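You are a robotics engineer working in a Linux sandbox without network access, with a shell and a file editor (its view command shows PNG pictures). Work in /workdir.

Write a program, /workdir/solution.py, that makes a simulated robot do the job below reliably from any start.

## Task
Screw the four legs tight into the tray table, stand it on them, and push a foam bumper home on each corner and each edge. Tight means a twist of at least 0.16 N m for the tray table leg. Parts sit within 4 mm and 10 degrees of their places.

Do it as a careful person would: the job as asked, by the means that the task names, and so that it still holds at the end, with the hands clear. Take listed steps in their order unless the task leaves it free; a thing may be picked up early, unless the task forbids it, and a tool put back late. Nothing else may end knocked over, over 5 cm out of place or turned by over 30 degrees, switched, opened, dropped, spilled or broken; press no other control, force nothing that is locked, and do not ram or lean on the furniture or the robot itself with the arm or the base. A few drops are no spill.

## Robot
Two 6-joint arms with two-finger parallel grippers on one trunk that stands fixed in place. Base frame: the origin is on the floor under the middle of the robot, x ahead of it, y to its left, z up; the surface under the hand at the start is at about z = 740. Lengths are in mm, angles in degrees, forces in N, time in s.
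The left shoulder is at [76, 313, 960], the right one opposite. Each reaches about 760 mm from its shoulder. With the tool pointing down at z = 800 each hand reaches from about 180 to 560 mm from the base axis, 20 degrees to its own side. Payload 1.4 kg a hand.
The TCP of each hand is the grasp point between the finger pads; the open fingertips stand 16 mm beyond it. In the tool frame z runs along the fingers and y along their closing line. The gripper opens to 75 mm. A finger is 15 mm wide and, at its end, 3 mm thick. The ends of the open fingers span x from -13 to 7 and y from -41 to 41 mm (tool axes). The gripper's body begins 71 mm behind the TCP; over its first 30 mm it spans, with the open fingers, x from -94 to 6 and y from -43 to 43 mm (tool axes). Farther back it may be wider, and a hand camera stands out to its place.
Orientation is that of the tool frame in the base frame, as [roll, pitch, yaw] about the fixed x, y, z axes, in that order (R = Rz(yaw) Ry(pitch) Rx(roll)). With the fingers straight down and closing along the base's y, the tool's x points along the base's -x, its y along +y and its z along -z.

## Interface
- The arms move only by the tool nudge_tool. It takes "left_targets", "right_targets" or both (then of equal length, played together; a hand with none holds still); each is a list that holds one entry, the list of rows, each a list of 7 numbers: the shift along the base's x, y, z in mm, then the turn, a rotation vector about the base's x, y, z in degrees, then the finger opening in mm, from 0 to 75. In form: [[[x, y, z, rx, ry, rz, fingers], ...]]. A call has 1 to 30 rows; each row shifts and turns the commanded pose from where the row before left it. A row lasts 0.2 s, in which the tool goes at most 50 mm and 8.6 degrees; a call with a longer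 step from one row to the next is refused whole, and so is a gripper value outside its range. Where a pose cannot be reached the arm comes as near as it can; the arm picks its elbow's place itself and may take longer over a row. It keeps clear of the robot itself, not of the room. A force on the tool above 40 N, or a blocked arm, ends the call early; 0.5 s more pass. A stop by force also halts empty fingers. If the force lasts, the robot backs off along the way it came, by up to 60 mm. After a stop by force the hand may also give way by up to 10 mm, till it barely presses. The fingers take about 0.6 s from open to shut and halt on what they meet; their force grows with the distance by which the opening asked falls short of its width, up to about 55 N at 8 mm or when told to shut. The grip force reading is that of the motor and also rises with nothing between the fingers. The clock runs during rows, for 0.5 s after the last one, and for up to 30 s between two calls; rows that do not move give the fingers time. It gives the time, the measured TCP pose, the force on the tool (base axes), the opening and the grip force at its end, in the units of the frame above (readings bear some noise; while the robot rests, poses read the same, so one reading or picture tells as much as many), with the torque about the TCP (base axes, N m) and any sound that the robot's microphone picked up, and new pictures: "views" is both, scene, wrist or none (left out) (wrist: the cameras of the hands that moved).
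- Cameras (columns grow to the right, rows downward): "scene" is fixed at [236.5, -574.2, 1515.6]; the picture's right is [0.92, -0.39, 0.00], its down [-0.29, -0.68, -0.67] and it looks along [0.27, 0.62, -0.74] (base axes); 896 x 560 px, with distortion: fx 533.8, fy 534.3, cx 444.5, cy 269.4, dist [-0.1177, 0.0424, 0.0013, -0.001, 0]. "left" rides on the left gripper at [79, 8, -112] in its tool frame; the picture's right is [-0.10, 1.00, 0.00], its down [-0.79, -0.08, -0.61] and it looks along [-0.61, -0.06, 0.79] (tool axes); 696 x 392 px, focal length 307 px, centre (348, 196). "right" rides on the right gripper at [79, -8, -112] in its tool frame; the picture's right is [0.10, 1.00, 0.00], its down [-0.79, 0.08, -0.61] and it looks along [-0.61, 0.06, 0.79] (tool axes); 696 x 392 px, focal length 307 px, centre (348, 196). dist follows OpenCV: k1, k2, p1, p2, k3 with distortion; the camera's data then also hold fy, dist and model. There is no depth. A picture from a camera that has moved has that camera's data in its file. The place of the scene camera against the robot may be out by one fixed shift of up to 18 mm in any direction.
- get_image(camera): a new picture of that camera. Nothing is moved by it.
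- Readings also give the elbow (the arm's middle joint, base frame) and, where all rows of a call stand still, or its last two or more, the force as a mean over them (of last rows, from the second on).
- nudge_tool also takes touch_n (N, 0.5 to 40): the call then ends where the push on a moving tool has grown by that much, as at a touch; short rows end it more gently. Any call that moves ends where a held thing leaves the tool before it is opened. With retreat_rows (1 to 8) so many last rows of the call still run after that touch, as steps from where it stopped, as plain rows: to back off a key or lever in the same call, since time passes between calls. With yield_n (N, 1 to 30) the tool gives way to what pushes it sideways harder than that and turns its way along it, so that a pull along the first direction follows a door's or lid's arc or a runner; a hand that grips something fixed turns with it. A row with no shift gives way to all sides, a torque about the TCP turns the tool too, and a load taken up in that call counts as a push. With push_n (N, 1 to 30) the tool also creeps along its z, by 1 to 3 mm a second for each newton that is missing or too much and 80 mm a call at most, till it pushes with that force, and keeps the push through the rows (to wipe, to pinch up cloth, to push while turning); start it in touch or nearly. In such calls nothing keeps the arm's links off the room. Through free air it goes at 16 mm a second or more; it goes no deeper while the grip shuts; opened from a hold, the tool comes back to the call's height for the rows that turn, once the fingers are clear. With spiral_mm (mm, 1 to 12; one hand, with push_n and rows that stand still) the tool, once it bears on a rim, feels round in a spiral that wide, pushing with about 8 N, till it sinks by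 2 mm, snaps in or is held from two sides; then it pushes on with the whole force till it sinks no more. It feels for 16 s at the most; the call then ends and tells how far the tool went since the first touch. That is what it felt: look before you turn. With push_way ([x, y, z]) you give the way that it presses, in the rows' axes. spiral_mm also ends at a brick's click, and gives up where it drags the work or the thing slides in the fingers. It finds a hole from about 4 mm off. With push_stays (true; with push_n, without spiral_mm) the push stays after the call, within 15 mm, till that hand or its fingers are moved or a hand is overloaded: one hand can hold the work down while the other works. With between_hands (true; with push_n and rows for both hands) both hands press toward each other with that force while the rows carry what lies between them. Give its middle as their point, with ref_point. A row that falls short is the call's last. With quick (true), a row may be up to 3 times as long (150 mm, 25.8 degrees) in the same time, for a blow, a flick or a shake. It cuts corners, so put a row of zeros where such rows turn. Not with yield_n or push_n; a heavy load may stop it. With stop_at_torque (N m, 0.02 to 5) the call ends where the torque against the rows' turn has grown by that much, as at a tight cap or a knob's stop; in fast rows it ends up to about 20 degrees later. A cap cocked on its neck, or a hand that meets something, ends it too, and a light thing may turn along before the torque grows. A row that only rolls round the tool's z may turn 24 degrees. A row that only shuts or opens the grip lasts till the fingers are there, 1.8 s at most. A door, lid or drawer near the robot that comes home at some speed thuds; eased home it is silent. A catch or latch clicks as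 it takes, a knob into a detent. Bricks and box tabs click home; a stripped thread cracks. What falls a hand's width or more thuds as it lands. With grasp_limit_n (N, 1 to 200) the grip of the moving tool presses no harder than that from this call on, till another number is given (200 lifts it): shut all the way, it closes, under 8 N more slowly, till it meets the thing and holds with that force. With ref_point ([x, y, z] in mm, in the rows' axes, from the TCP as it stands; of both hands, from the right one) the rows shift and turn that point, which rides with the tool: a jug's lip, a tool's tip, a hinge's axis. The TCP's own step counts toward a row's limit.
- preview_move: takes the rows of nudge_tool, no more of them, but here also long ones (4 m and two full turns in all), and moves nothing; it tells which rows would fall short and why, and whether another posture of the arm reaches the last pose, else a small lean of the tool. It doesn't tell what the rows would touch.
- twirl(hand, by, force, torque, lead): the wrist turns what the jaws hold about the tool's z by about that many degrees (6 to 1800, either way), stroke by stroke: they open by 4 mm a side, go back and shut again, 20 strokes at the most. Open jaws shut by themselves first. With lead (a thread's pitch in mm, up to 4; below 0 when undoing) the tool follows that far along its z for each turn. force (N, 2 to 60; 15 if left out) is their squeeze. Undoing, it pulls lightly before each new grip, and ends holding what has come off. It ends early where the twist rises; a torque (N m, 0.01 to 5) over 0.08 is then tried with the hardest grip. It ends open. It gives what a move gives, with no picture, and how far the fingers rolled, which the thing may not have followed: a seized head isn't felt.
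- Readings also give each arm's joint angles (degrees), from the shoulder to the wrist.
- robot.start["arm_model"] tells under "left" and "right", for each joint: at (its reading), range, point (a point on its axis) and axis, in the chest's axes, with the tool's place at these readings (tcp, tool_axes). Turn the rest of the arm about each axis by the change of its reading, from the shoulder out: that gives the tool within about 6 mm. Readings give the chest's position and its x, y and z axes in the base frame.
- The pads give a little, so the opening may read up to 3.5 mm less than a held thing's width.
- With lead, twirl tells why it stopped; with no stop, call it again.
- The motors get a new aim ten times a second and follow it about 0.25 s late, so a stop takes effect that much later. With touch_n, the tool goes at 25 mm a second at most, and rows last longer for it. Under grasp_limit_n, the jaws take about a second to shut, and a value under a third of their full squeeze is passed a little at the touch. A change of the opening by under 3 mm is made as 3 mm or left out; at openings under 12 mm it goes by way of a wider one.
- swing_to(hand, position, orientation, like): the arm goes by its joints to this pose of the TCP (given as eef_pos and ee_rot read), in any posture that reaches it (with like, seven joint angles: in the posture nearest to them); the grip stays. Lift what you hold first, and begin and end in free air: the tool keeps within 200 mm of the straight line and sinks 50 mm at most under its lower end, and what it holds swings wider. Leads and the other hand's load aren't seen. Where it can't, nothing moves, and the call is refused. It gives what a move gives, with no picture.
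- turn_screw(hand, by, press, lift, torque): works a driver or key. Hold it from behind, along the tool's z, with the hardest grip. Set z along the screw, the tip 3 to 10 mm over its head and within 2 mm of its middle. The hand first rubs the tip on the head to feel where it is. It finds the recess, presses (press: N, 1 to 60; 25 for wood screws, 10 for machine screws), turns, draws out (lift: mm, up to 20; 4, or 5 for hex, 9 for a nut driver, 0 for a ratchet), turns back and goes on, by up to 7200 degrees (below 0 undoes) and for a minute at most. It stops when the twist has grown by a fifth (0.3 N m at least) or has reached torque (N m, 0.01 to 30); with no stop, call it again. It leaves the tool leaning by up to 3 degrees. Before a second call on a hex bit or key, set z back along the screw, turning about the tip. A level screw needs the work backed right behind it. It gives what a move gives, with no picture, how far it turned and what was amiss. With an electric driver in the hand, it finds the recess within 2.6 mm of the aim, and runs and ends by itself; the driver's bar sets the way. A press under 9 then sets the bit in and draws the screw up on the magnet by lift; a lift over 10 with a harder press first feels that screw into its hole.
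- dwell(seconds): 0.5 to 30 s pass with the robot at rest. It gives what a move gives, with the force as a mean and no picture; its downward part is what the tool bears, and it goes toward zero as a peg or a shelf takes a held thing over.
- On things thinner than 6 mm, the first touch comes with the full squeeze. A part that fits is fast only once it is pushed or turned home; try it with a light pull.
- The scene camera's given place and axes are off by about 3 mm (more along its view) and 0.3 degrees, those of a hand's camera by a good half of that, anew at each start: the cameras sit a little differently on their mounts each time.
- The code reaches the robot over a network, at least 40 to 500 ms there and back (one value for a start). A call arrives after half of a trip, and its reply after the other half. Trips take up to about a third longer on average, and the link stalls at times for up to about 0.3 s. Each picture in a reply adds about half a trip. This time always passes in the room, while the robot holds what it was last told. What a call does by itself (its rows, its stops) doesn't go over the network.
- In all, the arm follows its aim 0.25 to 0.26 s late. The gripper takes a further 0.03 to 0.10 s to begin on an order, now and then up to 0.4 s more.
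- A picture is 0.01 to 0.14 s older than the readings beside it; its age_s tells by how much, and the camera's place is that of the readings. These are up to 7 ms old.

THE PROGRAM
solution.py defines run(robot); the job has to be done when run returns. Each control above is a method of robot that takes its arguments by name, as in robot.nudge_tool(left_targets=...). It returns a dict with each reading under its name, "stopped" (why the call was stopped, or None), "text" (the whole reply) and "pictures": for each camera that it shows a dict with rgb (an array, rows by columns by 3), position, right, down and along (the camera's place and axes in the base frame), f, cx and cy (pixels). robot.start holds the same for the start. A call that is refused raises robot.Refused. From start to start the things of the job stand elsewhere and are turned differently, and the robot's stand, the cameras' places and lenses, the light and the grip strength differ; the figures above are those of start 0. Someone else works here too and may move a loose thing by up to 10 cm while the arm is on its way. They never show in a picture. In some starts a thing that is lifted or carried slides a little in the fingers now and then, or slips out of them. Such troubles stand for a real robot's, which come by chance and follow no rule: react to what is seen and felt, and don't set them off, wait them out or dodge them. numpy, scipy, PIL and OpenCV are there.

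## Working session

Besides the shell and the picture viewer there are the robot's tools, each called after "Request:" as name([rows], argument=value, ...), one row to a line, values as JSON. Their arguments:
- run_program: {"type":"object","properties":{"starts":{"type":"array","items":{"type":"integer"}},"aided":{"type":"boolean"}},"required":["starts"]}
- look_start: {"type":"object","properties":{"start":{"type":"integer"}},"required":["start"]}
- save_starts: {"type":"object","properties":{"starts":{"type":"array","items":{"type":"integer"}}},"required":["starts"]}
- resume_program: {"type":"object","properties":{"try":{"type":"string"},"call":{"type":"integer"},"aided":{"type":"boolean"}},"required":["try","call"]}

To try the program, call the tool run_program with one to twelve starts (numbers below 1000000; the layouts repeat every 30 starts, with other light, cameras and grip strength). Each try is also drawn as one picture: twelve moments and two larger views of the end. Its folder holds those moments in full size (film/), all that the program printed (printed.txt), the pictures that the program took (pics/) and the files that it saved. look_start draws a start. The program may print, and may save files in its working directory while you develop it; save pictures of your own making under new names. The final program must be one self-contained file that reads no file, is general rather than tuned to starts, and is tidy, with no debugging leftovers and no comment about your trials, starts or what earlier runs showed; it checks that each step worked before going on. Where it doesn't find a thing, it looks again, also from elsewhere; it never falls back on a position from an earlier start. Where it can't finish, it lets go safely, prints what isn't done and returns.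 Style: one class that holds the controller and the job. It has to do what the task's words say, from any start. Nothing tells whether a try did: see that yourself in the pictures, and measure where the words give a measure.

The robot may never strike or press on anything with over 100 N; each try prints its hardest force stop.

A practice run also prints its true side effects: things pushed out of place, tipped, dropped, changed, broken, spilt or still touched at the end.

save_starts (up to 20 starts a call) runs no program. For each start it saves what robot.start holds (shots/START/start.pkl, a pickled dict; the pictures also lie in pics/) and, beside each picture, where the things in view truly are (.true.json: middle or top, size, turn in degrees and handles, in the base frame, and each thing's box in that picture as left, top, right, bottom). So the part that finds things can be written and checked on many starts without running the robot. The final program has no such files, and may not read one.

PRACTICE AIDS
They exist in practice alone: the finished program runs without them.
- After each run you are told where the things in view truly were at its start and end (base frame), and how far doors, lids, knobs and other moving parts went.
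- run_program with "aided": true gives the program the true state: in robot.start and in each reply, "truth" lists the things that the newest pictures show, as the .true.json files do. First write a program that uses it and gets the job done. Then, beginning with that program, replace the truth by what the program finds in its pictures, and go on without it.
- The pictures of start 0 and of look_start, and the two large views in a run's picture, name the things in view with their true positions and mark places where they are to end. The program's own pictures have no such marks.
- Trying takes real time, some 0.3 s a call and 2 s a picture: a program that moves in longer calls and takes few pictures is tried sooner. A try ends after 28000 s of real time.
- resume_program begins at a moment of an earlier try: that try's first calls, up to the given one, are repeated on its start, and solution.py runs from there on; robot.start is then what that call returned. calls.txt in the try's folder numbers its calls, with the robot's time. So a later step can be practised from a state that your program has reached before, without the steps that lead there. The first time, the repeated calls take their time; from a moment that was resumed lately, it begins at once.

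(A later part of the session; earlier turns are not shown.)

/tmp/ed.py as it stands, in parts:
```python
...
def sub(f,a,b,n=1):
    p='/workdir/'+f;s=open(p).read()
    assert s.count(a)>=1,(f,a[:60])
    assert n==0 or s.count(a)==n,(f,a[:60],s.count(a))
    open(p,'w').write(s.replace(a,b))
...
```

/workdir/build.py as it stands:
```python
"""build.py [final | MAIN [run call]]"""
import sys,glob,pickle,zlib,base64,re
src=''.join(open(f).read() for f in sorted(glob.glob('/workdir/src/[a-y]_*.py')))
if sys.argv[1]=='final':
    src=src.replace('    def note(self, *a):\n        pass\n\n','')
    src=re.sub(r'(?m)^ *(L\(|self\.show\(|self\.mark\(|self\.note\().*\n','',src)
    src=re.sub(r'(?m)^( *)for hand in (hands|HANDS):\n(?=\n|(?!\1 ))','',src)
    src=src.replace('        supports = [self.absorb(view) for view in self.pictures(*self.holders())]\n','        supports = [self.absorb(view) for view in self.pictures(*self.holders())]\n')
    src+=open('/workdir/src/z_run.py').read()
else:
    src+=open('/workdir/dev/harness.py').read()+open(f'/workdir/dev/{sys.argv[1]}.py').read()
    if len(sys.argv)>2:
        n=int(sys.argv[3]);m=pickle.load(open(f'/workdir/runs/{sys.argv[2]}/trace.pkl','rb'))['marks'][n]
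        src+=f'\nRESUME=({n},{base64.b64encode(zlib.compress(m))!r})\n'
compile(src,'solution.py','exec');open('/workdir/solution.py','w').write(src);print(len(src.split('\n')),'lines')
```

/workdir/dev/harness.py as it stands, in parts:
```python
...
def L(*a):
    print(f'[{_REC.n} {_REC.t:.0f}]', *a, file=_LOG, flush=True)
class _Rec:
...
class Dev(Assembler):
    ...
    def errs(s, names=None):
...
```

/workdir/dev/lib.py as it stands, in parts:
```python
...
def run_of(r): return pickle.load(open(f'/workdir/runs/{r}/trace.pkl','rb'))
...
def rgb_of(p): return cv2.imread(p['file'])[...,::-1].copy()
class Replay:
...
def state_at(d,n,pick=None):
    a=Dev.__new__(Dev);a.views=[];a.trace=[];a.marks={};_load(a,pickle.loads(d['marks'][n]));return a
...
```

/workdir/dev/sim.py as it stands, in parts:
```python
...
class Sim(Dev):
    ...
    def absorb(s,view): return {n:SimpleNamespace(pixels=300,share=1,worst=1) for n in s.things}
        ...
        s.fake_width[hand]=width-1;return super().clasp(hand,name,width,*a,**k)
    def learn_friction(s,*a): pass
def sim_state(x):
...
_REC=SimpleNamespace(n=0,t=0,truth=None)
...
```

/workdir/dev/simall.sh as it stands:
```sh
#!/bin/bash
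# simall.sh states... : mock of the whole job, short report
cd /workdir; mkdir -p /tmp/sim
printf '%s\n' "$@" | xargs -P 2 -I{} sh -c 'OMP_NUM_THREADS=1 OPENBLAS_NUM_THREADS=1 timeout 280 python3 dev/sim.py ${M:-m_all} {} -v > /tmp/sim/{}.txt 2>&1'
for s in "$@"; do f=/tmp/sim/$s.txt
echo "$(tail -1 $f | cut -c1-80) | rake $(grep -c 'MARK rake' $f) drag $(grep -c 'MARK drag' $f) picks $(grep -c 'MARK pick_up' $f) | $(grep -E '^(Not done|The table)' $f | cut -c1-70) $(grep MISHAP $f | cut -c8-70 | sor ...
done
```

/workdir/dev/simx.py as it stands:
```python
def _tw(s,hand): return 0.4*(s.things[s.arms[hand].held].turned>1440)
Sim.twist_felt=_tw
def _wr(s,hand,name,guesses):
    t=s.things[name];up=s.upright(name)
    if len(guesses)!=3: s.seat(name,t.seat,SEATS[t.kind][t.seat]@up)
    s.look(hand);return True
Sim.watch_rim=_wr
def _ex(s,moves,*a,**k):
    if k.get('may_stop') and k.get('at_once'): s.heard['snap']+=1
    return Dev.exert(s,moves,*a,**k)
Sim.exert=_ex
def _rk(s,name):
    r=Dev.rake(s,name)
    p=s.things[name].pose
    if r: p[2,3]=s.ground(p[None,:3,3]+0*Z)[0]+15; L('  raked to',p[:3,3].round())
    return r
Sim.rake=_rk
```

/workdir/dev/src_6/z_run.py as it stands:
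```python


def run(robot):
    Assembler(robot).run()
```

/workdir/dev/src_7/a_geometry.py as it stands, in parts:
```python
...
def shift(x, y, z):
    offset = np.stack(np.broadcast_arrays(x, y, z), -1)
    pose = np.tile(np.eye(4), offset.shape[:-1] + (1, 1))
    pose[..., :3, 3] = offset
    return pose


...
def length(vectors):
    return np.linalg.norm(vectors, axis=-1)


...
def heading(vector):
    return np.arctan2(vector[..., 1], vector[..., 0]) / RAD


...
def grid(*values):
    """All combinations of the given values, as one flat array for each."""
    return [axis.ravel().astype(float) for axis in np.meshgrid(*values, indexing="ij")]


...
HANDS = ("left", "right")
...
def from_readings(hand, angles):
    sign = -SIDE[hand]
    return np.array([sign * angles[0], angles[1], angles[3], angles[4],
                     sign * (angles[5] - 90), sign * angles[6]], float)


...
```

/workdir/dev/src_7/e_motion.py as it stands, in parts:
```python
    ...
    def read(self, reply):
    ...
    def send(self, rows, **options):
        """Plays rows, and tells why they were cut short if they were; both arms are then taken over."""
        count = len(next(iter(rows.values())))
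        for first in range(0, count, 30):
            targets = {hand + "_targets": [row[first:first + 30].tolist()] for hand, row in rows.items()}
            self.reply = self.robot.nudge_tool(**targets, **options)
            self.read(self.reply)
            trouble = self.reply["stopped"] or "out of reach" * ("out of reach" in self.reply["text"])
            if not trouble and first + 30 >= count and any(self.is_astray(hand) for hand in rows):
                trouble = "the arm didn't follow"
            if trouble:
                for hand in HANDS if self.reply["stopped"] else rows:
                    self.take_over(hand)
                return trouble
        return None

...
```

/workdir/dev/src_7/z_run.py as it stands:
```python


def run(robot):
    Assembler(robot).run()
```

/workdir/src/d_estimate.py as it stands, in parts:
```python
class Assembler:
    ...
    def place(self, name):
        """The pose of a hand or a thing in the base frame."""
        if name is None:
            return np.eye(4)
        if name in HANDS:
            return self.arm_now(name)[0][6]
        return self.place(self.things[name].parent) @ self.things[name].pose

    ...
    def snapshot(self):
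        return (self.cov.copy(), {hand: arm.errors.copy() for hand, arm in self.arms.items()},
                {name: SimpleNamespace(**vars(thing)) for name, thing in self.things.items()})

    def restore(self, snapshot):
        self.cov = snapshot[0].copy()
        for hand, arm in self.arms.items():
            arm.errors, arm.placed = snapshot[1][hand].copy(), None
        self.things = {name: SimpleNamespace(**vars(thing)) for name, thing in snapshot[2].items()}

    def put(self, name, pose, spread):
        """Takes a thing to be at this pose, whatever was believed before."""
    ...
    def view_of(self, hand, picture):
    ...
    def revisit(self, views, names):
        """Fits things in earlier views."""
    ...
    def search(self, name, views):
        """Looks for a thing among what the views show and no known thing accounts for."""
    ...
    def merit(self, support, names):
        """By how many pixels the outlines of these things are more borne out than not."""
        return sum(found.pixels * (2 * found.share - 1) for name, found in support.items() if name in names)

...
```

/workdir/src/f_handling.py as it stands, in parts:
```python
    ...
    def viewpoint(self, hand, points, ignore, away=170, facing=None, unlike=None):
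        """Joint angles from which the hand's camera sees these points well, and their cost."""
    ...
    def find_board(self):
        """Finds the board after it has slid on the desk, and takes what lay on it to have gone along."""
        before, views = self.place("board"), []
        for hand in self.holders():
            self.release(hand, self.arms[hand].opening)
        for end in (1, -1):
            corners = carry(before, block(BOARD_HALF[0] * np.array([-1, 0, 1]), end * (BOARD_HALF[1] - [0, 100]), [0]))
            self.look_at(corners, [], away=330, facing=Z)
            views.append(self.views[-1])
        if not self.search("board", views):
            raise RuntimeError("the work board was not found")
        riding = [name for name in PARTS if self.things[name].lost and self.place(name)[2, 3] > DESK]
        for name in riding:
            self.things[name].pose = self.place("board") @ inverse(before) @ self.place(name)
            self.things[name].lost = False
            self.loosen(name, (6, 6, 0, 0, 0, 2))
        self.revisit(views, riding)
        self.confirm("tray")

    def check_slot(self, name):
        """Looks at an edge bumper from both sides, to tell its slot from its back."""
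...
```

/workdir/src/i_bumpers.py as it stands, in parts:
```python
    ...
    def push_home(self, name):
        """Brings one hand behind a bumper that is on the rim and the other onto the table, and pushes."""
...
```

```bash
cd /workdir; export OMP_NUM_THREADS=1 OPENBLAS_NUM_THREADS=1; (python3 dev/sim.py m_all 064_start49:506 -v | grep -E "fitting|pushing|==|Not|assem|Error" | sed -e 's/ bumper//; s/  */ /g' | cut -c1-150 > /tmp/o1.txt &) ; cat > /tmp/b.py <<'E'
exec(open('/workdir/dev/lib.py').read())
r='064_start37';rep=Replay(r);d=rep.d;n0=max(n for n in d['marks'] if n<=418)
rep.i=n0;_REC=_Rec(rep,n0);a=state_at(d,n0);a.robot=_REC;a.reply=d['calls'][n0-1]
a.push_home('corner bumper 1');print(_REC.n,[n for n,t in a.things.items() if t.lost])
VERB=True
seq=iter([(426,'right'),(435,'left'),(432,'right')])
def look_at(points,ignore,**k):
    print('vp',[round(a.viewpoint(h,points,ignore,**k)[1],1) for h in HANDS])
    n,h=next(seq);c=d['calls'][n-1]
    for hh in HANDS: a.arms[hh].command=from_readings(hh,c[hh+'_joint angles']);a.arms[hh].opening=c[hh+'_grip_width']
    a.read(c);_REC.truth=c['truth'];p=c['pictures'][h];return a.absorb(a.view_of(h,dict(p,rgb=rgb_of(p))))
a.look_at=look_at
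a.find_board();print(a.place('board')[:3,3],a.place('tray')[:3,3],heading(a.place('tray')[:3,0]),a.errs())
E
python3 /tmp/b.py 2>&1 | sed -e 's/array//g; s/  */ /g' | cut -c1-900; sleep 20; cat /tmp/o1.txt
```

```text
423 ['board', 'tray', 'long bumper 1', 'long bumper 2', 'short bumper 1', 'short bumper 2', 'corner bumper 3']
vp [np.float64(1.4), np.float64(3.8)]
 look right innov 0.0 0.0 
vp [np.float64(3.4), np.float64(0.9)]
 look left innov 0.0 0.0 
 cand board 0.4 -441 [380.3 92.4 746. ] [0. 0. 1.] [0. 1. 0.] 570/0.46 559/0.22
 cand board 0.34 -702 [297.7 97.2 746. ] [0. 0. 1.] [-0. 1. 0.] 441/0.00 456/0.00
 cand board 0.34 -532 [382.6 158.1 746. ] [0. 0. 1.] [0. 1. 0.] 588/0.21 472/0.29
 search board False
Traceback (most recent call last):
 File "/tmp/b.py", line 13, in <module>
 a.find_board();print(a.place('board')[:3,3],a.place('tray')[:3,3],heading(a.place('tray')[:3,0]),a.errs())
 ~~~~~~~~~~~~^^
 File "<string>", line 1781, in find_board
RuntimeError: the work board was not found
 fitting 0 [551.7 -71. ] long 1 right 18.5 at [-19.9 4. 6.4] [ 0.6 0. -0.8] q [ 16. 57. 44. 58. -30. -48.] hold [399. -64. 903.]
 pushing long 1 0 right 4.6 at [-70.9 -31.3 -5.9] [ 0.3 -0.4 -0.9] slant 0.05 q [ 11. 52. 56. 47. -10. 37.] hold [435. -58. 902.]
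 fitting 1 [321.8 -72.7] None
IndexError: list index out of range
== 064_start49:506 calls 45 pics 12 t 119 cpu 4
```

```bash
cd /workdir; export OMP_NUM_THREADS=1 OPENBLAS_NUM_THREADS=1; python3 - <<'E'
exec(open('/workdir/dev/ed.py').read())
sub('src/f_handling.py','''        if not self.search("board", views):
            raise RuntimeError("the work board was not found")
        riding =''','''        unfound, results = self.snapshot(), [(100, None)]
        for x, y in zip(*grid(*[np.arange(-60, 61, 24)] * 2)):
            self.put("board", shift(x, y, 0) @ before, (12, 12, 0, 0, 0, 2))
            supports = self.revisit(views * 2, ["board"])[2:]
            results.append((sum(self.merit(support, ["board"]) for support in supports), self.snapshot()))
            self.restore(unfound)
        L("   board", sorted(round(result[0]) for result in results))
        found = max(results, key=lambda result: result[0])[1]
        if found is None:
            raise RuntimeError("the work board was not found")
        self.restore(found)
        riding =''')
sub('dev/sim.py','''    def learn_friction''','''    def check_slot(s,name): s.things[name].is_clear=True
    def learn_friction''')
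E
(python3 dev/sim.py m_all 064_start49:506 -v | grep -E "fitting|pushing|==|Not|assem|Error" | sed -e 's/ bumper//; s/  */ /g' | cut -c1-150 > /tmp/o1.txt &) ; python3 /tmp/b.py 2>&1 | sed -e 's/array//g; s/  */ /g' | cut -c1-900; sleep 25; cat /tmp/o1.txt
```

```text
423 ['board', 'tray', 'long bumper 1', 'long bumper 2', 'short bumper 1', 'short bumper 2', 'corner bumper 3']
vp [np.float64(1.4), np.float64(3.8)]
 look right innov 0.0 0.0 
vp [np.float64(3.4), np.float64(0.9)]
 look left innov 0.0 0.0 
 board [-1371, -1369, -1365, -1337, -1334, -1329, -1293, -1278, -1273, -1008, -930, -927, -869, -855, -851, -767, -756, -753, -124, -124, -123, -120, -117, -117, -116, -114, 33, 100, 514, 514, 517, 517, 517, 517, 521, 521, 521]
vp [np.float64(3.5), np.float64(3.7)]
 look right innov 0.7 0.26 co1:194/0.74/0.56
vp [np.float64(3.7), np.float64(4.8)]
Traceback (most recent call last):
 File "/tmp/b.py", line 13, in <module>
 a.find_board();print(a.place('board')[:3,3],a.place('tray')[:3,3],heading(a.place('tray')[:3,0]),a.errs())
 ~~~~~~~~~~~~^^
 File "<string>", line 1797, in find_board
 File "<string>", line 1815, in confirm
 File "<string>", line 1740, in inspect
 File "/tmp/b.py", line 9, in look_at
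 n,h=next(seq);c=d['calls'][n-1]
 ~~~~^^^^^
StopIteration
 fitting 0 [551.7 -71. ] long 1 right 18.5 at [-19.9 4. 6.4] [ 0.6 0. -0.8] q [ 16. 57. 44. 58. -30. -48.] hold [399. -64. 903.]
 pushing long 1 0 right 4.6 at [-70.9 -31.3 -5.9] [ 0.3 -0.4 -0.9] slant 0.05 q [ 11. 52. 56. 47. -10. 37.] hold [435. -58. 902.]
 fitting 1 [321.8 -72.7] None
 fitting 1 [321.8 -72.7] long 2 left 3.1 at [-8.9 4. 6.7] [ 0.5 0. -0.9] q [-56. 21. 101. 28. 9. 12.] hold [ 415. -176. 905.]
 pushing long 2 1 right 3.6 at [ 61. -22.7 -5.6] [ 0. 0.6 -0.8] slant 0.0 q [ 43. -8. 140. 20. 25. 38.] hold [399. -73. 903.]
 fitting 1 [ 438. -236.8] short 1 right 2.3 at [32.2 4. 6.3] [ 0.1 0. -1. ] q [ 4. 36. 77. 62. 4. 24.] hold [410. -25. 904.]
 pushing short 1 1 right 1.7 at [-21.8 -24.3 -5.3] [ 0. 0.5 -0.9] slant 0.0 q [ -1. 24. 99. 60. -29. -90.] hold [410. -25. 905.]
 fitting 0 [435.5 93.2] None
 fitting 0 [435.5 93.2] short 2 left 2.7 at [33.8 4. 6.3] [-0.1 0. -1. ] q [-27. 29. 87. 57. -2. -14.] hold [ 453. -122. 903.]
 pushing short 2 0 left 1.8 at [-19. -24.3 -5.3] [ 0. 0.5 -0.9] slant 0.0 q [-19. 30. 89. 49. 28. 63.] hold [ 453. -121. 904.]
The table is assembled.
== 064_start49:506 calls 135 pics 38 t 329 cpu 12
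```

```bash
cd /workdir; export OMP_NUM_THREADS=1 OPENBLAS_NUM_THREADS=1; sed -i 's/^a.look_at=look_at/a.look_at=look_at;a.confirm=a.inspect/' /tmp/b.py; python3 /tmp/b.py 2>&1 | sed -e 's/array//g; s/  */ /g' | cut -c1-700 | tail -1; dev/simall.sh 3 12 2>&1 | tail -6; cp -r src dev/src_8; python3 build.py m_all
```

```text
[377. -5.1 746. ] [336.2 4.3 883.6] -93.1054511651157 {'try': (([-1.1, -1.6, -0.4]), 87.0, 180), 'lo1': (([6.1, 0.7, 1.5]), -1.0, 92), 'lo2': (([4.9, 0.5, 0.5]), -1.0, 92), 'sh1': (([7.4, 2.9, 1. ]), -1.0, 92), 'sh2': (([ 8. , -0.8, 1.1]), -1.0, 92), 'co1': (([3.2, 1.7, 0.1]), 42.0, 90), 'co2': (([-5.1, -3.1, -0.5]), -138.0, 90), 'co3': (([-6.8, -4.6, 0.8]), 44.0, 90), 'co4': (([-4.7, 1.7, -0. ]), 132.0, 90), 'le1': (([-4. , 0.5, 0.8]), 14.0, 180), 'le2': (([-3.4, -3. , 0.3]), -53.0, 180), 'le3': (([ 3. , -2.7, 0.2]), -34.0, 180), 'le4': (([2.5, 0.8, 0.4]), -123.0, 180)}
== 3 calls 489 pics 117 t 1223 cpu 49 | rake 0 drag 1 picks 21 | The table is assembled. 
== 12 calls 510 pics 124 t 1280 cpu 74 | rake 2 drag 1 picks 22 | The table is assembled. 
3067 lines
```

Request:
run_program(starts=[49,47,46,52,54,55,56,57,58,59,42,43], aided=true)

```text
start 49: the program ran to its end; ended at 450 s after 158 calls; force stops 0; side effects: tray leg3 on the floor; picture: runs/066_start49/film.png
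truly, at the start (base frame, mm): tray table top middle [484.0, -111.0, 760.0], turned 88.0 degrees; tray table leg middle [661.0, -21.0, 762.0], turned -68.0 degrees; tray table leg middle [617.0, 254.0, 762.0], turned -137.0 degrees; tray table leg middle [649.0, 88.0, 762.0], turned 158.0 degrees; tray table leg middle [578.0, 155.0, 762.0], turned 163.0 degrees; corner bumper middle [471.0, 144.0, 762.0], turned 45.0 degrees; corner bumper middle [471.0, 244.0, 762.0], turned 45.0 degrees; corner bumper middle [381.0, 144.0, 762.0], turned 45.0 degrees; corner bumper middle [381.0, 244.0, 762.0], turned 45.0 degrees; long edge bumper middle [510.0, -311.0, 762.0], turned 0.0 degrees; short edge bumper middle [430.0, -436.0, 762.0], turned 0.0 degrees; long edge bumper middle [510.0, -373.0, 762.0], turned 0.0 degrees; short edge bumper middle [590.0, -436.0, 762.0], turned 0.0 degrees; work board middle [510.0, -90.0, 743.0], turned -90.0 degrees
truly, at the end (base frame, mm): tray table top middle [484.0, -111.0, 760.0], turned 88.0 degrees; tray table leg middle [464.0, -38.0, 774.0], turned 118.0 degrees; tray table leg middle [615.0, 256.0, 762.0], turned 137.0 degrees; tray table leg middle [579.0, 157.0, 762.0], turned 78.0 degrees; corner bumper middle [471.0, 144.0, 762.0], turned 45.0 degrees; corner bumper middle [471.0, 244.0, 762.0], turned 45.0 degrees; corner bumper middle [381.0, 144.0, 762.0], turned 45.0 degrees; corner bumper middle [381.0, 244.0, 762.0], turned 45.0 degrees; long edge bumper middle [501.0, -331.0, 762.0], turned 8.0 degrees; short edge bumper middle [430.0, -436.0, 762.0], turned 0.0 degrees; long edge bumper middle [510.0, -375.0, 762.0], turned 1.0 degrees; short edge bumper middle [590.0, -436.0, 762.0], turned 0.0 degrees
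next_step: the right hand lost the leg 2
next_step: the leg 2 was not found
next_step: the leg 2 was not found
next_step: the leg 2 was not found
Not done: the leg 1 isn't screwed tight; the leg 2 isn't screwed tight; the leg 3 isn't screwed tight; the leg 4 isn't screwed tight; the table doesn't stand on its legs; the corner bumper 1 isn't pushed home; the corner bumper 2 isn't pushed home; the corner bumper 3 isn't pushed home; the corner bumper 4 isn't pushed home; the long bumper 1 isn't pushed home; the long bumper 2 isn't pushed home; the short bumper 1 isn't pushed home; the short bumper 2 isn't pushed home
calls 158 time 449.5 cpu 75 wall 548

start 47: the program ran to its end; ended at 1769 s after 637 calls; force stops 0; side effects: none; picture: runs/066_start47/film.png
truly, at the start (base frame, mm): tray table top middle [471.0, 25.0, 760.0], turned 9.0 degrees; tray table leg middle [753.0, 330.0, 756.0], turned -32.0 degrees; tray table leg middle [618.0, 298.0, 761.0], turned 67.0 degrees; tray table leg middle [527.0, 192.0, 762.0], turned -106.0 degrees; tray table leg middle [388.0, 192.0, 762.0], turned -87.0 degrees; corner bumper middle [421.0, 294.0, 762.0], turned 45.0 degrees; corner bumper middle [421.0, 394.0, 762.0], turned 45.0 degrees; corner bumper middle [331.0, 294.0, 762.0], turned 45.0 degrees; corner bumper middle [331.0, 394.0, 762.0], turned 45.0 degrees; long edge bumper middle [460.0, -161.0, 762.0], turned 0.0 degrees; short edge bumper middle [380.0, -286.0, 762.0], turned 0.0 degrees; long edge bumper middle [460.0, -223.0, 762.0], turned 0.0 degrees; short edge bumper middle [540.0, -286.0, 762.0], turned 0.0 degrees; work board middle [460.0, 60.0, 743.0], turned -90.0 degrees
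truly, at the end (base frame, mm): tray table top middle [376.0, 67.0, 876.0], turned 91.0 degrees; tray table leg middle [440.0, 185.0, 811.0], turned -136.0 degrees; tray table leg middle [306.0, 182.0, 811.0], turned 72.0 degrees; corner bumper middle [474.0, 220.0, 884.0], turned 136.0 degrees; corner bumper middle [481.0, -82.0, 884.0], turned 46.0 degrees; corner bumper middle [271.0, 216.0, 884.0], turned -134.0 degrees; short edge bumper middle [380.0, -93.0, 884.0], turned 1.0 degrees; long edge bumper middle [486.0, 69.0, 884.0], turned 91.0 degrees; short edge bumper middle [372.0, 227.0, 884.0], turned -179.0 degrees
next_step: the table has slid away
The table is assembled.
calls 637 time 1769.0 cpu 143 wall 2449

start 46: the program ran to its end; ended at 1772 s after 633 calls; force stops 8, the hardest at 76 N; side effects: none; picture: runs/066_start46/film.png
truly, at the start (base frame, mm): tray table top middle [360.0, -90.0, 760.0], turned -90.0 degrees; tray table leg middle [626.0, 155.0, 756.0], turned 143.0 degrees; tray table leg middle [551.0, 20.0, 759.0], turned 24.0 degrees; tray table leg middle [574.0, -80.0, 757.0], turned 32.0 degrees; tray table leg middle [605.0, 79.0, 779.0], turned -38.0 degrees; corner bumper middle [321.0, 144.0, 762.0], turned 45.0 degrees; corner bumper middle [321.0, 244.0, 762.0], turned 45.0 degrees; corner bumper middle [231.0, 144.0, 762.0], turned 45.0 degrees; corner bumper middle [231.0, 244.0, 762.0], turned 45.0 degrees; long edge bumper middle [360.0, -311.0, 762.0], turned 0.0 degrees; short edge bumper middle [280.0, -436.0, 762.0], turned 0.0 degrees; long edge bumper middle [360.0, -373.0, 762.0], turned 0.0 degrees; short edge bumper middle [440.0, -436.0, 762.0], turned 0.0 degrees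; work board middle [360.0, -90.0, 743.0], turned -90.0 degrees
truly, at the end (base frame, mm): tray table top middle [326.0, -183.0, 876.0], turned -113.0 degrees; tray table leg middle [434.0, -102.0, 811.0], turned 72.0 degrees; tray table leg middle [219.0, -264.0, 811.0], turned 132.0 degrees; tray table leg middle [342.0, -317.0, 811.0], turned 74.0 degrees; tray table leg middle [311.0, -49.0, 811.0], turned -53.0 degrees; corner bumper middle [479.0, -84.0, 884.0], turned 112.0 degrees; corner bumper middle [293.0, -4.0, 884.0], turned -158.0 degrees; corner bumper middle [174.0, -282.0, 884.0], turned -68.0 degrees; corner bumper middle [360.0, -362.0, 884.0], turned 22.0 degrees; long edge bumper middle [225.0, -140.0, 884.0], turned -113.0 degrees; short edge bumper middle [276.0, -439.0, 762.0], turned 0.0 degrees; long edge bumper middle [428.0, -226.0, 884.0], turned 67.0 degrees; short edge bumper middle [436.0, -438.0, 762.0], turned 0.0 degrees; work board middle [354.0, -93.0, 743.0], turned -90.0 degrees
next_step: a move was stopped: stopped in row 6 (right hand): the arm was blocked; the commanded pose is now the measured one
next_step: a move was stopped: stopped in row 6 (right hand): the arm was blocked; the commanded pose is now the measured one
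next_step: the left hand missed the corner bumper 1
next_step: a move was stopped: the arm didn't follow
next_step: a move was stopped: stopped in row 9 (right hand): the force on the tool passed its limit at 46 N (the readings are from after the stop); the commanded pose is now the measured one
next_step: a move was stopped: stopped in row 5 (right hand): the force on the tool passed its limit at 76 N (the readings are from after the stop); the commanded pose is now the measured one
next_step: a move was stopped: stopped in row 5 (right hand): the force on the tool passed its limit at 44 N (the readings are from after the stop); the commanded pose is now the measured one
next_step: a move was stopped: stopped in row 5 (right hand): the force on the tool passed its limit at 47 N (the readings are from after the stop); the commanded pose is now the measured one
next_step: a move was stopped: stopped in row 5 (right hand): the force on the tool passed its limit at 48 N (the readings are from after the stop); the commanded pose is now the measured one
next_step: a move was stopped: stopped in row 5 (right hand): the force on the tool passed its limit at 45 N (the readings are from after the stop); the commanded pose is now the measured one
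next_step: a move was stopped: stopped in row 5 (right hand): the force on the tool passed its limit at 47 N (the readings are from after the stop); the commanded pose is now the measured one
next_step: a move was stopped: stopped in row 5 (right hand): the force on the tool passed its limit at 47 N (the readings are from after the stop); the commanded pose is now the measured one
Not done: the short bumper 1 isn't pushed home; the short bumper 2 isn't pushed home
calls 633 time 1771.8 cpu 137 wall 2363

start 52: the program ran to its end; ended at 2233 s after 802 calls; force stops 0; side effects: none; picture: runs/066_start52/film.png
truly, at the start (base frame, mm): tray table top middle [360.0, 10.0, 760.0], turned -90.0 degrees; tray table leg middle [498.0, 287.0, 761.0], turned 95.0 degrees; tray table leg middle [468.0, 377.0, 761.0], turned -96.0 degrees; tray table leg middle [446.0, 215.0, 811.0], turned 16.0 degrees; tray table leg middle [507.0, 191.0, 762.0], turned -177.0 degrees; corner bumper middle [321.0, 244.0, 762.0], turned 45.0 degrees; corner bumper middle [321.0, 344.0, 762.0], turned 45.0 degrees; corner bumper middle [231.0, 244.0, 762.0], turned 45.0 degrees; corner bumper middle [231.0, 344.0, 762.0], turned 45.0 degrees; long edge bumper middle [360.0, -211.0, 762.0], turned 0.0 degrees; short edge bumper middle [280.0, -336.0, 762.0], turned 0.0 degrees; long edge bumper middle [360.0, -273.0, 762.0], turned 0.0 degrees; short edge bumper middle [440.0, -336.0, 762.0], turned 0.0 degrees; work board middle [360.0, 10.0, 743.0], turned -90.0 degrees
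truly, at the end (base frame, mm): tray table top middle [424.0, 99.0, 876.0], turned -52.0 degrees; tray table leg middle [406.0, 233.0, 811.0], turned 104.0 degrees; tray table leg middle [299.0, 151.0, 811.0], turned 146.0 degrees; tray table leg middle [442.0, -34.0, 811.0], turned 100.0 degrees; corner bumper middle [596.0, 41.0, 884.0], turned 83.0 degrees; corner bumper middle [412.0, 281.0, 884.0], turned 173.0 degrees; corner bumper middle [436.0, -82.0, 884.0], turned -7.0 degrees; corner bumper middle [251.0, 157.0, 884.0], turned -97.0 degrees; long edge bumper middle [511.0, 166.0, 884.0], turned 128.0 degrees; short edge bumper middle [326.0, 226.0, 884.0], turned -142.0 degrees; long edge bumper middle [337.0, 32.0, 884.0], turned -52.0 degrees; short edge bumper middle [522.0, -27.0, 884.0], turned 38.0 degrees
next_step: a move was stopped: stopped in row 19 (left hand): the held thing left the tool; the commanded pose is now the measured one
next_step: the leg 1 didn't find its stud
next_step: the table was held up on its way: stopped in row 7 (right hand): the held thing left the tool; the commanded pose is now the measured one
next_step: the short bumper 1 didn't go onto the rim
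The table is assembled.
calls 802 time 2233.1 cpu 215 wall 3040

start 54: the program ran to its end; ended at 1881 s after 674 calls; force stops 0; side effects: none; picture: runs/066_start54/film.png
truly, at the start (base frame, mm): tray table top middle [460.0, 10.0, 760.0], turned -90.0 degrees; tray table leg middle [609.0, -80.0, 761.0], turned 169.0 degrees; tray table leg middle [663.0, 329.0, 759.0], turned 66.0 degrees; tray table leg middle [627.0, 216.0, 761.0], turned 154.0 degrees; tray table leg middle [626.0, 382.0, 761.0], turned -120.0 degrees; corner bumper middle [421.0, 244.0, 762.0], turned 45.0 degrees; corner bumper middle [421.0, 344.0, 762.0], turned 45.0 degrees; corner bumper middle [331.0, 244.0, 762.0], turned 45.0 degrees; corner bumper middle [331.0, 344.0, 762.0], turned 45.0 degrees; long edge bumper middle [460.0, -211.0, 762.0], turned 0.0 degrees; short edge bumper middle [380.0, -336.0, 762.0], turned 0.0 degrees; long edge bumper middle [460.0, -273.0, 762.0], turned 0.0 degrees; short edge bumper middle [540.0, -336.0, 762.0], turned 0.0 degrees; work board middle [460.0, 10.0, 743.0], turned -90.0 degrees
truly, at the end (base frame, mm): tray table top middle [381.0, 32.0, 876.0], turned -91.0 degrees; corner bumper middle [278.0, -118.0, 884.0], turned -46.0 degrees; corner bumper middle [484.0, 182.0, 884.0], turned 134.0 degrees; corner bumper middle [480.0, -120.0, 884.0], turned 44.0 degrees; corner bumper middle [281.0, 184.0, 884.0], turned -136.0 degrees; long edge bumper middle [491.0, 31.0, 884.0], turned 89.0 degrees; short edge bumper middle [379.0, -128.0, 884.0], turned -1.0 degrees; long edge bumper middle [271.0, 33.0, 884.0], turned -91.0 degrees; short edge bumper middle [382.0, 192.0, 884.0], turned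 179.0 degrees
The table is assembled.
calls 674 time 1880.8 cpu 150 wall 2543

start 55: the program ran to its end; ended at 1723 s after 581 calls; force stops 0; side effects: none; picture: runs/066_start55/film.png
truly, at the start (base frame, mm): tray table top middle [460.0, 160.0, 760.0], turned -90.0 degrees; tray table leg middle [587.0, 557.0, 761.0], turned -58.0 degrees; tray table leg middle [658.0, 495.0, 756.0], turned -94.0 degrees; tray table leg middle [311.0, 179.0, 761.0], turned -21.0 degrees; tray table leg middle [678.0, 321.0, 755.0], turned 161.0 degrees; corner bumper middle [421.0, 394.0, 762.0], turned 45.0 degrees; corner bumper middle [421.0, 494.0, 762.0], turned 45.0 degrees; corner bumper middle [331.0, 394.0, 762.0], turned 45.0 degrees; corner bumper middle [331.0, 494.0, 762.0], turned 45.0 degrees; long edge bumper middle [460.0, -61.0, 762.0], turned 0.0 degrees; short edge bumper middle [380.0, -186.0, 762.0], turned 0.0 degrees; long edge bumper middle [460.0, -123.0, 762.0], turned 0.0 degrees; short edge bumper middle [540.0, -186.0, 762.0], turned 0.0 degrees; work board middle [460.0, 160.0, 743.0], turned -90.0 degrees
truly, at the end (base frame, mm): tray table top middle [409.0, 156.0, 876.0], turned -86.0 degrees; tray table leg middle [335.0, 268.0, 811.0], turned 30.0 degrees; tray table leg middle [469.0, 277.0, 811.0], turned -17.0 degrees; corner bumper middle [416.0, 60.0, 906.0], turned 12.0 degrees; corner bumper middle [501.0, 313.0, 884.0], turned 139.0 degrees; corner bumper middle [318.0, -2.0, 884.0], turned -41.0 degrees; corner bumper middle [298.0, 300.0, 884.0], turned -131.0 degrees; short edge bumper middle [382.0, -188.0, 762.0], turned 0.0 degrees; long edge bumper middle [462.0, -125.0, 762.0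], turned 0.0 degrees; short edge bumper middle [542.0, -188.0, 762.0], turned 0.0 degrees
Not done: the corner bumper 2 isn't pushed home; the long bumper 1 isn't pushed home; the long bumper 2 isn't pushed home; the short bumper 1 isn't pushed home; the short bumper 2 isn't pushed home
calls 581 time 1723.0 cpu 214 wall 2241

start 56: the program ran to its end; ended at 901 s after 338 calls; force stops 0; side effects: tray leg1 is still touched; picture: runs/066_start56/film.png
truly, at the start (base frame, mm): tray table top middle [461.0, 20.0, 760.0], turned -169.0 degrees; tray table leg middle [631.0, 239.0, 761.0], turned -62.0 degrees; tray table leg middle [635.0, 308.0, 761.0], turned 84.0 degrees; tray table leg middle [615.0, 398.0, 761.0], turned 103.0 degrees; tray table leg middle [524.0, 385.0, 762.0], turned -170.0 degrees; corner bumper middle [421.0, 244.0, 762.0], turned 45.0 degrees; corner bumper middle [421.0, 344.0, 762.0], turned 45.0 degrees; corner bumper middle [331.0, 244.0, 762.0], turned 45.0 degrees; corner bumper middle [331.0, 344.0, 762.0], turned 45.0 degrees; long edge bumper middle [460.0, -211.0, 762.0], turned 0.0 degrees; short edge bumper middle [380.0, -336.0, 762.0], turned 0.0 degrees; long edge bumper middle [460.0, -273.0, 762.0], turned 0.0 degrees; short edge bumper middle [540.0, -336.0, 762.0], turned 0.0 degrees; work board middle [460.0, 10.0, 743.0], turned -90.0 degrees
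truly, at the end (base frame, mm): tray table top middle [404.0, 29.0, 760.0], turned -89.0 degrees; tray table leg middle [472.0, -88.0, 825.0], turned -77.0 degrees; tray table leg middle [336.0, 145.0, 825.0], turned -94.0 degrees; tray table leg middle [338.0, -89.0, 825.0], turned -97.0 degrees; corner bumper middle [421.0, 244.0, 762.0], turned 45.0 degrees; corner bumper middle [331.0, 244.0, 762.0], turned 45.0 degrees; corner bumper middle [331.0, 344.0, 762.0], turned 45.0 degrees; long edge bumper middle [460.0, -211.0, 762.0], turned 0.0 degrees; short edge bumper middle [380.0, -336.0, 762.0], turned 0.0 degrees; long edge bumper middle [460.0, -273.0, 762.0], turned 0.0 degrees; short edge bumper middle [540.0, -336.0, 762.0], turned 0.0 degrees
next_step: a move was stopped: stopped in row 7 (right hand): the held thing left the tool; the commanded pose is now the measured one
next_step: the leg 4 was not found
next_step: the leg 4 was not found
next_step: the leg 4 was not found
next_step: no loose leg is within reach
next_step: no loose leg is within reach
next_step: no loose leg is within reach
next_step: no loose leg is within reach
next_step: no loose leg is within reach
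next_step: no loose leg is within reach
next_step: no loose leg is within reach
Not done: the leg 4 isn't screwed tight; the table doesn't stand on its legs; the corner bumper 1 isn't pushed home; the corner bumper 2 isn't pushed home; the corner bumper 3 isn't pushed home; the corner bumper 4 isn't pushed home; the long bumper 1 isn't pushed home; the long bumper 2 isn't pushed home; the short bumper 1 isn't pushed home; the short bumper 2 isn't pushed home
calls 338 time 900.9 cpu 83 wall 1272

start 57: the program ran to its end; ended at 1892 s after 666 calls; force stops 0; side effects: none; picture: runs/066_start57/film.png
truly, at the start (base frame, mm): tray table top middle [460.0, 60.0, 760.0], turned -90.0 degrees; tray table leg middle [641.0, 461.0, 760.0], turned 79.0 degrees; tray table leg middle [566.0, 469.0, 761.0], turned -52.0 degrees; tray table leg middle [555.0, 295.0, 762.0], turned -179.0 degrees; tray table leg middle [633.0, 100.0, 761.0], turned 27.0 degrees; corner bumper middle [421.0, 294.0, 762.0], turned 45.0 degrees; corner bumper middle [421.0, 394.0, 762.0], turned 45.0 degrees; corner bumper middle [331.0, 294.0, 762.0], turned 45.0 degrees; corner bumper middle [331.0, 394.0, 762.0], turned 45.0 degrees; long edge bumper middle [460.0, -161.0, 762.0], turned 0.0 degrees; short edge bumper middle [380.0, -286.0, 762.0], turned 0.0 degrees; long edge bumper middle [460.0, -223.0, 762.0], turned 0.0 degrees; short edge bumper middle [540.0, -286.0, 762.0], turned 0.0 degrees; work board middle [460.0, 60.0, 743.0], turned -90.0 degrees
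truly, at the end (base frame, mm): tray table top middle [381.0, 65.0, 876.0], turned -94.0 degrees; tray table leg middle [305.0, -46.0, 811.0], turned 41.0 degrees; tray table leg middle [439.0, -57.0, 811.0], turned -129.0 degrees; corner bumper middle [471.0, -93.0, 884.0], turned 41.0 degrees; corner bumper middle [269.0, -78.0, 884.0], turned -49.0 degrees; corner bumper middle [493.0, 208.0, 884.0], turned 131.0 degrees; corner bumper middle [291.0, 224.0, 884.0], turned -139.0 degrees; long edge bumper middle [271.0, 73.0, 884.0], turned -94.0 degrees; short edge bumper middle [369.0, -94.0, 884.0], turned -4.0 degrees; long edge bumper middle [491.0, 57.0, 884.0], turned 86.0 degrees; short edge bumper middle [393.0, 225.0, 884.0], turned 176.0 degrees
next_step: no bumper can be brought to its place
The table is assembled.
calls 666 time 1891.9 cpu 162 wall 2602

start 58: the program ran to its end; ended at 2034 s after 658 calls; force stops 0; side effects: none; picture: runs/066_start58/film.png
truly, at the start (base frame, mm): tray table top middle [360.0, 60.0, 760.0], turned -90.0 degrees; tray table leg middle [508.0, 444.0, 761.0], turned 108.0 degrees; tray table leg middle [411.0, 402.0, 761.0], turned 154.0 degrees; tray table leg middle [338.0, 480.0, 761.0], turned -5.0 degrees; tray table leg middle [551.0, 352.0, 759.0], turned -105.0 degrees; corner bumper middle [321.0, 294.0, 762.0], turned 45.0 degrees; corner bumper middle [321.0, 394.0, 762.0], turned 45.0 degrees; corner bumper middle [231.0, 294.0, 762.0], turned 45.0 degrees; corner bumper middle [231.0, 394.0, 762.0], turned 45.0 degrees; long edge bumper middle [360.0, -161.0, 762.0], turned 0.0 degrees; short edge bumper middle [280.0, -286.0, 762.0], turned 0.0 degrees; long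 edge bumper middle [360.0, -223.0, 762.0], turned 0.0 degrees; short edge bumper middle [440.0, -286.0, 762.0], turned 0.0 degrees; work board middle [360.0, 60.0, 743.0], turned -90.0 degrees
truly, at the end (base frame, mm): tray table top middle [383.0, 89.0, 876.0], turned -89.0 degrees; tray table leg middle [451.0, -27.0, 811.0], turned 118.0 degrees; corner bumper middle [482.0, 242.0, 884.0], turned 136.0 degrees; corner bumper middle [486.0, -60.0, 884.0], turned 46.0 degrees; corner bumper middle [284.0, -63.0, 884.0], turned -44.0 degrees; corner bumper middle [279.0, 239.0, 884.0], turned -134.0 degrees; long edge bumper middle [273.0, 88.0, 884.0], turned -89.0 degrees; short edge bumper middle [380.0, 249.0, 884.0], turned -179.0 degrees; long edge bumper middle [493.0, 91.0, 884.0], turned 91.0 degrees; short edge bumper middle [385.0, -71.0, 884.0], turned 1.0 degrees
next_step: a move was stopped: stopped in row 6 (left hand): the held thing left the tool; the commanded pose is now the measured one
The table is assembled.
calls 658 time 2033.9 cpu 146 wall 2700

start 59: the program ran to its end; ended at 1760 s after 645 calls; force stops 0; side effects: none; picture: runs/066_start59/film.png
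truly, at the start (base frame, mm): tray table top middle [390.0, 58.0, 760.0], turned -93.0 degrees; tray table leg middle [471.0, 365.0, 761.0], turned -75.0 degrees; tray table leg middle [549.0, 331.0, 760.0], turned -71.0 degrees; tray table leg middle [453.0, 297.0, 761.0], turned -106.0 degrees; tray table leg middle [410.0, 451.0, 761.0], turned -32.0 degrees; corner bumper middle [321.0, 294.0, 762.0], turned 45.0 degrees; corner bumper middle [321.0, 394.0, 762.0], turned 45.0 degrees; corner bumper middle [231.0, 294.0, 762.0], turned 45.0 degrees; corner bumper middle [231.0, 394.0, 762.0], turned 45.0 degrees; long edge bumper middle [360.0, -161.0, 762.0], turned 0.0 degrees; short edge bumper middle [280.0, -286.0, 762.0], turned 0.0 degrees; long edge bumper middle [360.0, -223.0, 762.0], turned 0.0 degrees; short edge bumper middle [440.0, -286.0, 762.0], turned 0.0 degrees; work board middle [360.0, 60.0, 743.0], turned -90.0 degrees; tray table leaflet middle [697.0, 13.0, 873.0], turned -99.0 degrees
truly, at the end (base frame, mm): tray table top middle [374.0, 84.0, 876.0], turned -85.0 degrees; tray table leg middle [431.0, 206.0, 811.0], turned 39.0 degrees; corner bumper middle [487.0, -58.0, 884.0], turned 50.0 degrees; corner bumper middle [462.0, 243.0, 884.0], turned 140.0 degrees; corner bumper middle [261.0, 227.0, 884.0], turned -130.0 degrees; short edge bumper middle [361.0, 244.0, 884.0], turned -175.0 degrees; long edge bumper middle [483.0, 93.0, 884.0], turned 95.0 degrees; short edge bumper middle [387.0, -75.0, 884.0], turned 5.0 degrees
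The table is assembled.
calls 645 time 1759.5 cpu 140 wall 2393

start 42: the program ran to its end; ended at 390 s after 145 calls; force stops 0; side effects: tray leg3 on the floor; picture: runs/066_start42/film.png
truly, at the start (base frame, mm): tray table top middle [460.0, 110.0, 760.0], turned -90.0 degrees; tray table leg middle [705.0, 117.0, 756.0], turned 165.0 degrees; tray table leg middle [622.0, 376.0, 761.0], turned 169.0 degrees; tray table leg middle [304.0, 143.0, 762.0], turned -170.0 degrees; tray table leg middle [424.0, 537.0, 760.0], turned -8.0 degrees; corner bumper middle [421.0, 344.0, 762.0], turned 45.0 degrees; corner bumper middle [421.0, 444.0, 762.0], turned 45.0 degrees; corner bumper middle [331.0, 344.0, 762.0], turned 45.0 degrees; corner bumper middle [331.0, 444.0, 762.0], turned 45.0 degrees; long edge bumper middle [460.0, -111.0, 762.0], turned 0.0 degrees; short edge bumper middle [380.0, -236.0, 762.0], turned 0.0 degrees; long edge bumper middle [460.0, -173.0, 762.0], turned 0.0 degrees; short edge bumper middle [540.0, -236.0, 762.0], turned 0.0 degrees; work board middle [460.0, 110.0, 743.0], turned -90.0 degrees
truly, at the end (base frame, mm): tray table top middle [461.0, 110.0, 760.0], turned -90.0 degrees; tray table leg middle [705.0, 117.0, 756.0], turned 165.0 degrees; tray table leg middle [623.0, 376.0, 762.0], turned 169.0 degrees; tray table leg middle [425.0, 537.0, 760.0], turned -8.0 degrees; corner bumper middle [422.0, 344.0, 762.0], turned 45.0 degrees; corner bumper middle [422.0, 444.0, 762.0], turned 45.0 degrees; corner bumper middle [332.0, 344.0, 762.0], turned 45.0 degrees; corner bumper middle [332.0, 444.0, 762.0], turned 45.0 degrees; long edge bumper middle [460.0, -136.0, 761.0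], turned 0.0 degrees; short edge bumper middle [380.0, -236.0, 762.0], turned 0.0 degrees; long edge bumper middle [460.0, -173.0, 762.0], turned 0.0 degrees; short edge bumper middle [540.0, -236.0, 762.0], turned 0.0 degrees
next_step: a move was stopped: stopped in row 16 (right hand): the held thing left the tool; the commanded pose is now the measured one
next_step: the leg 2 was not found
next_step: the long bumper 1 was not found
Not done: the leg 1 isn't screwed tight; the leg 2 isn't screwed tight; the leg 3 isn't screwed tight; the leg 4 isn't screwed tight; the table doesn't stand on its legs; the corner bumper 1 isn't pushed home; the corner bumper 2 isn't pushed home; the corner bumper 3 isn't pushed home; the corner bumper 4 isn't pushed home; the long bumper 1 isn't pushed home; the long bumper 2 isn't pushed home; the short bumper 1 isn't pushed home; the short bumper 2 isn't pushed home
calls 145 time 389.7 cpu 83 wall 486

start 43: the program ran to its end; ended at 2100 s after 727 calls; force stops 0; side effects: none; picture: runs/066_start43/film.png
truly, at the start (base frame, mm): tray table top middle [410.0, -40.0, 760.0], turned -90.0 degrees; tray table leg middle [614.0, 121.0, 758.0], turned 28.0 degrees; tray table leg middle [477.0, 355.0, 761.0], turned -67.0 degrees; tray table leg middle [555.0, 235.0, 761.0], turned -121.0 degrees; tray table leg middle [575.0, 33.0, 761.0], turned -139.0 degrees; corner bumper middle [371.0, 194.0, 762.0], turned 45.0 degrees; corner bumper middle [371.0, 294.0, 762.0], turned 45.0 degrees; corner bumper middle [281.0, 194.0, 762.0], turned 45.0 degrees; corner bumper middle [281.0, 294.0, 762.0], turned 45.0 degrees; long edge bumper middle [410.0, -261.0, 762.0], turned 0.0 degrees; short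 edge bumper middle [330.0, -386.0, 762.0], turned 0.0 degrees; long edge bumper middle [410.0, -323.0, 762.0], turned 0.0 degrees; short edge bumper middle [490.0, -386.0, 762.0], turned 0.0 degrees; work board middle [410.0, -40.0, 743.0], turned -90.0 degrees
truly, at the end (base frame, mm): tray table top middle [333.0, -8.0, 876.0], turned -107.0 degrees; tray table leg middle [304.0, 124.0, 811.0], turned -146.0 degrees; corner bumper middle [385.0, -182.0, 884.0], turned 28.0 degrees; corner bumper middle [475.0, 106.0, 884.0], turned 118.0 degrees; corner bumper middle [191.0, -122.0, 884.0], turned -62.0 degrees; corner bumper middle [282.0, 167.0, 884.0], turned -152.0 degrees; long edge bumper middle [228.0, 25.0, 884.0], turned -107.0 degrees; short edge bumper middle [285.0, -160.0, 884.0], turned -17.0 degrees; long edge bumper middle [438.0, -41.0, 884.0], turned 73.0 degrees; short edge bumper middle [381.0, 145.0, 884.0], turned 163.0 degrees
next_step: a move was stopped: out of reach
The table is assembled.
calls 727 time 2099.5 cpu 189 wall 2904
```

```bash
cd /workdir; export OMP_NUM_THREADS=1 OPENBLAS_NUM_THREADS=1; cat > dev/fl.py <<'E'
"""fl.py RUN from to word: calls with the truth of the things with that word"""
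exec(open('/workdir/dev/lib.py').read())
d=run_of(sys.argv[1]);lo,hi=int(sys.argv[2]),int(sys.argv[3]);prev=set()
for c in d['calls']:
    T={(t['name'][:2]+t['name'][-1],*map(int,t['centre']),int(t['yaw']),int(t['tilt'])) for t in c.get('truth') or [] if any(w in t['name'] for w in sys.argv[4:])}
    if lo<=c['n']<=hi:
        k=c['call'][1];hs=[h for h in HANDS if h+'_targets' in k or k.get('hand')==h]
        print(c['n'],c['call'][0][:2],*[f"{h[0]}{len(k.get(h+'_targets',[[]])[0])} {np.round(c[h+'_eef_pos']).astype(int).tolist()} w{c[h+'_grip_width']:.0f} F{length(np.array(c[h+'_ft_force'])):.0f}".replace(', ',',') for h in hs],'V'*('views' in k),*[str(t).replace(' ','').replace("'",'') for t in T-prev])
    prev=T
E
for r in 49 42 56; do echo == $r; n=$(grep -n -m1 MISHAP runs/066_start$r/log.txt | cut -d: -f1); sed -n "$((n-9)),${n}p" runs/066_start$r/log.txt | sed -e 's/array//; s/  */ /g' | cut -c1-130; done
```

```text
== 49
[57 185] bore [ 4.4 -16.9 20.1] ([423.0, -203.0, 821.0], -140.0, 33)
[58 188] bore [ 1.6 -1.7 14.7] ([420.0, -187.0, 819.0], -142.0, 38)
[59 191] bore [-0. 1.2 11.7] ([418.0, -182.0, 818.0], -142.0, 40)
[60 193] bore [-1.8 -9.1 7. ] ([417.0, -186.0, 816.0], -144.0, 44)
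[60 193] MARK screw_in right leg 2
[61 194] grip right 0 -> 28.2 26.9
[62 199] twist 0.01 lag [ 0.3 -1.5 0.6 -0.7 0.2 -0.4] ([404.0, -276.0, 812.0], 30.0, 52)
[63 206] SOUND heard: thud, thud
[63 206] FAILED screw_in the right hand lost the leg 2
[63 206] MISHAP the right hand lost the leg 2 ['next_step', 'next_leg_step', 'screw_in']
== 42
[66 195] MARK set_down left
[69 202] look left innov 1.9 0.35 bod:325/0.02/0.04 le2:256/1.00/1.00 le2(([0. , 0.8, 0.6]), 163.0, 1)
[71 206] MARK set_on_stud right leg 2 1
[71 206] MARK pick_up right leg 2 29
[74 217] look right innov 1.3 0.19 
[76 220] grip right 0 -> 28.1 52.2
[78 226] STOPPED stopped in row 16 (right hand): the held thing left the tool; the commanded pose is now the measured one
[80 227] SOUND heard: thud, thud
[80 227] FAILED set_on_stud a move was stopped: stopped in row 16 (right hand): the held thing left the tool; the commanded pose i
[80 227] MISHAP a move was stopped: stopped in row 16 (right hand): the held thing left the tool; the commanded pose is now the me
== 56
[61 176] MARK set_on_stud right leg 4 0
[61 176] MARK pick_up right leg 4 29
[64 185] look right innov 0.8 0.17 
[66 188] grip right 0 -> 28.2 50.5
[69 197] look right innov 0.9 0.07 le4:210/0.88/0.77 le4(([ 0.5, -1.7, 2.3]), -109.0, 1)
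[70 200] bore [ 1. 1.3 15.9] ([359.0, -65.0, 839.0], -109.0, 0)
[71 202] STOPPED stopped in row 7 (right hand): the held thing left the tool; the commanded pose is now the measured one
[72 203] SOUND heard: thud
[73 204] FAILED set_on_stud a move was stopped: stopped in row 7 (right hand): the held thing left the tool; the commanded pose is
[73 204] MISHAP a move was stopped: stopped in row 7 (right hand): the held thing left the tool; the commanded pose is now the mea
```

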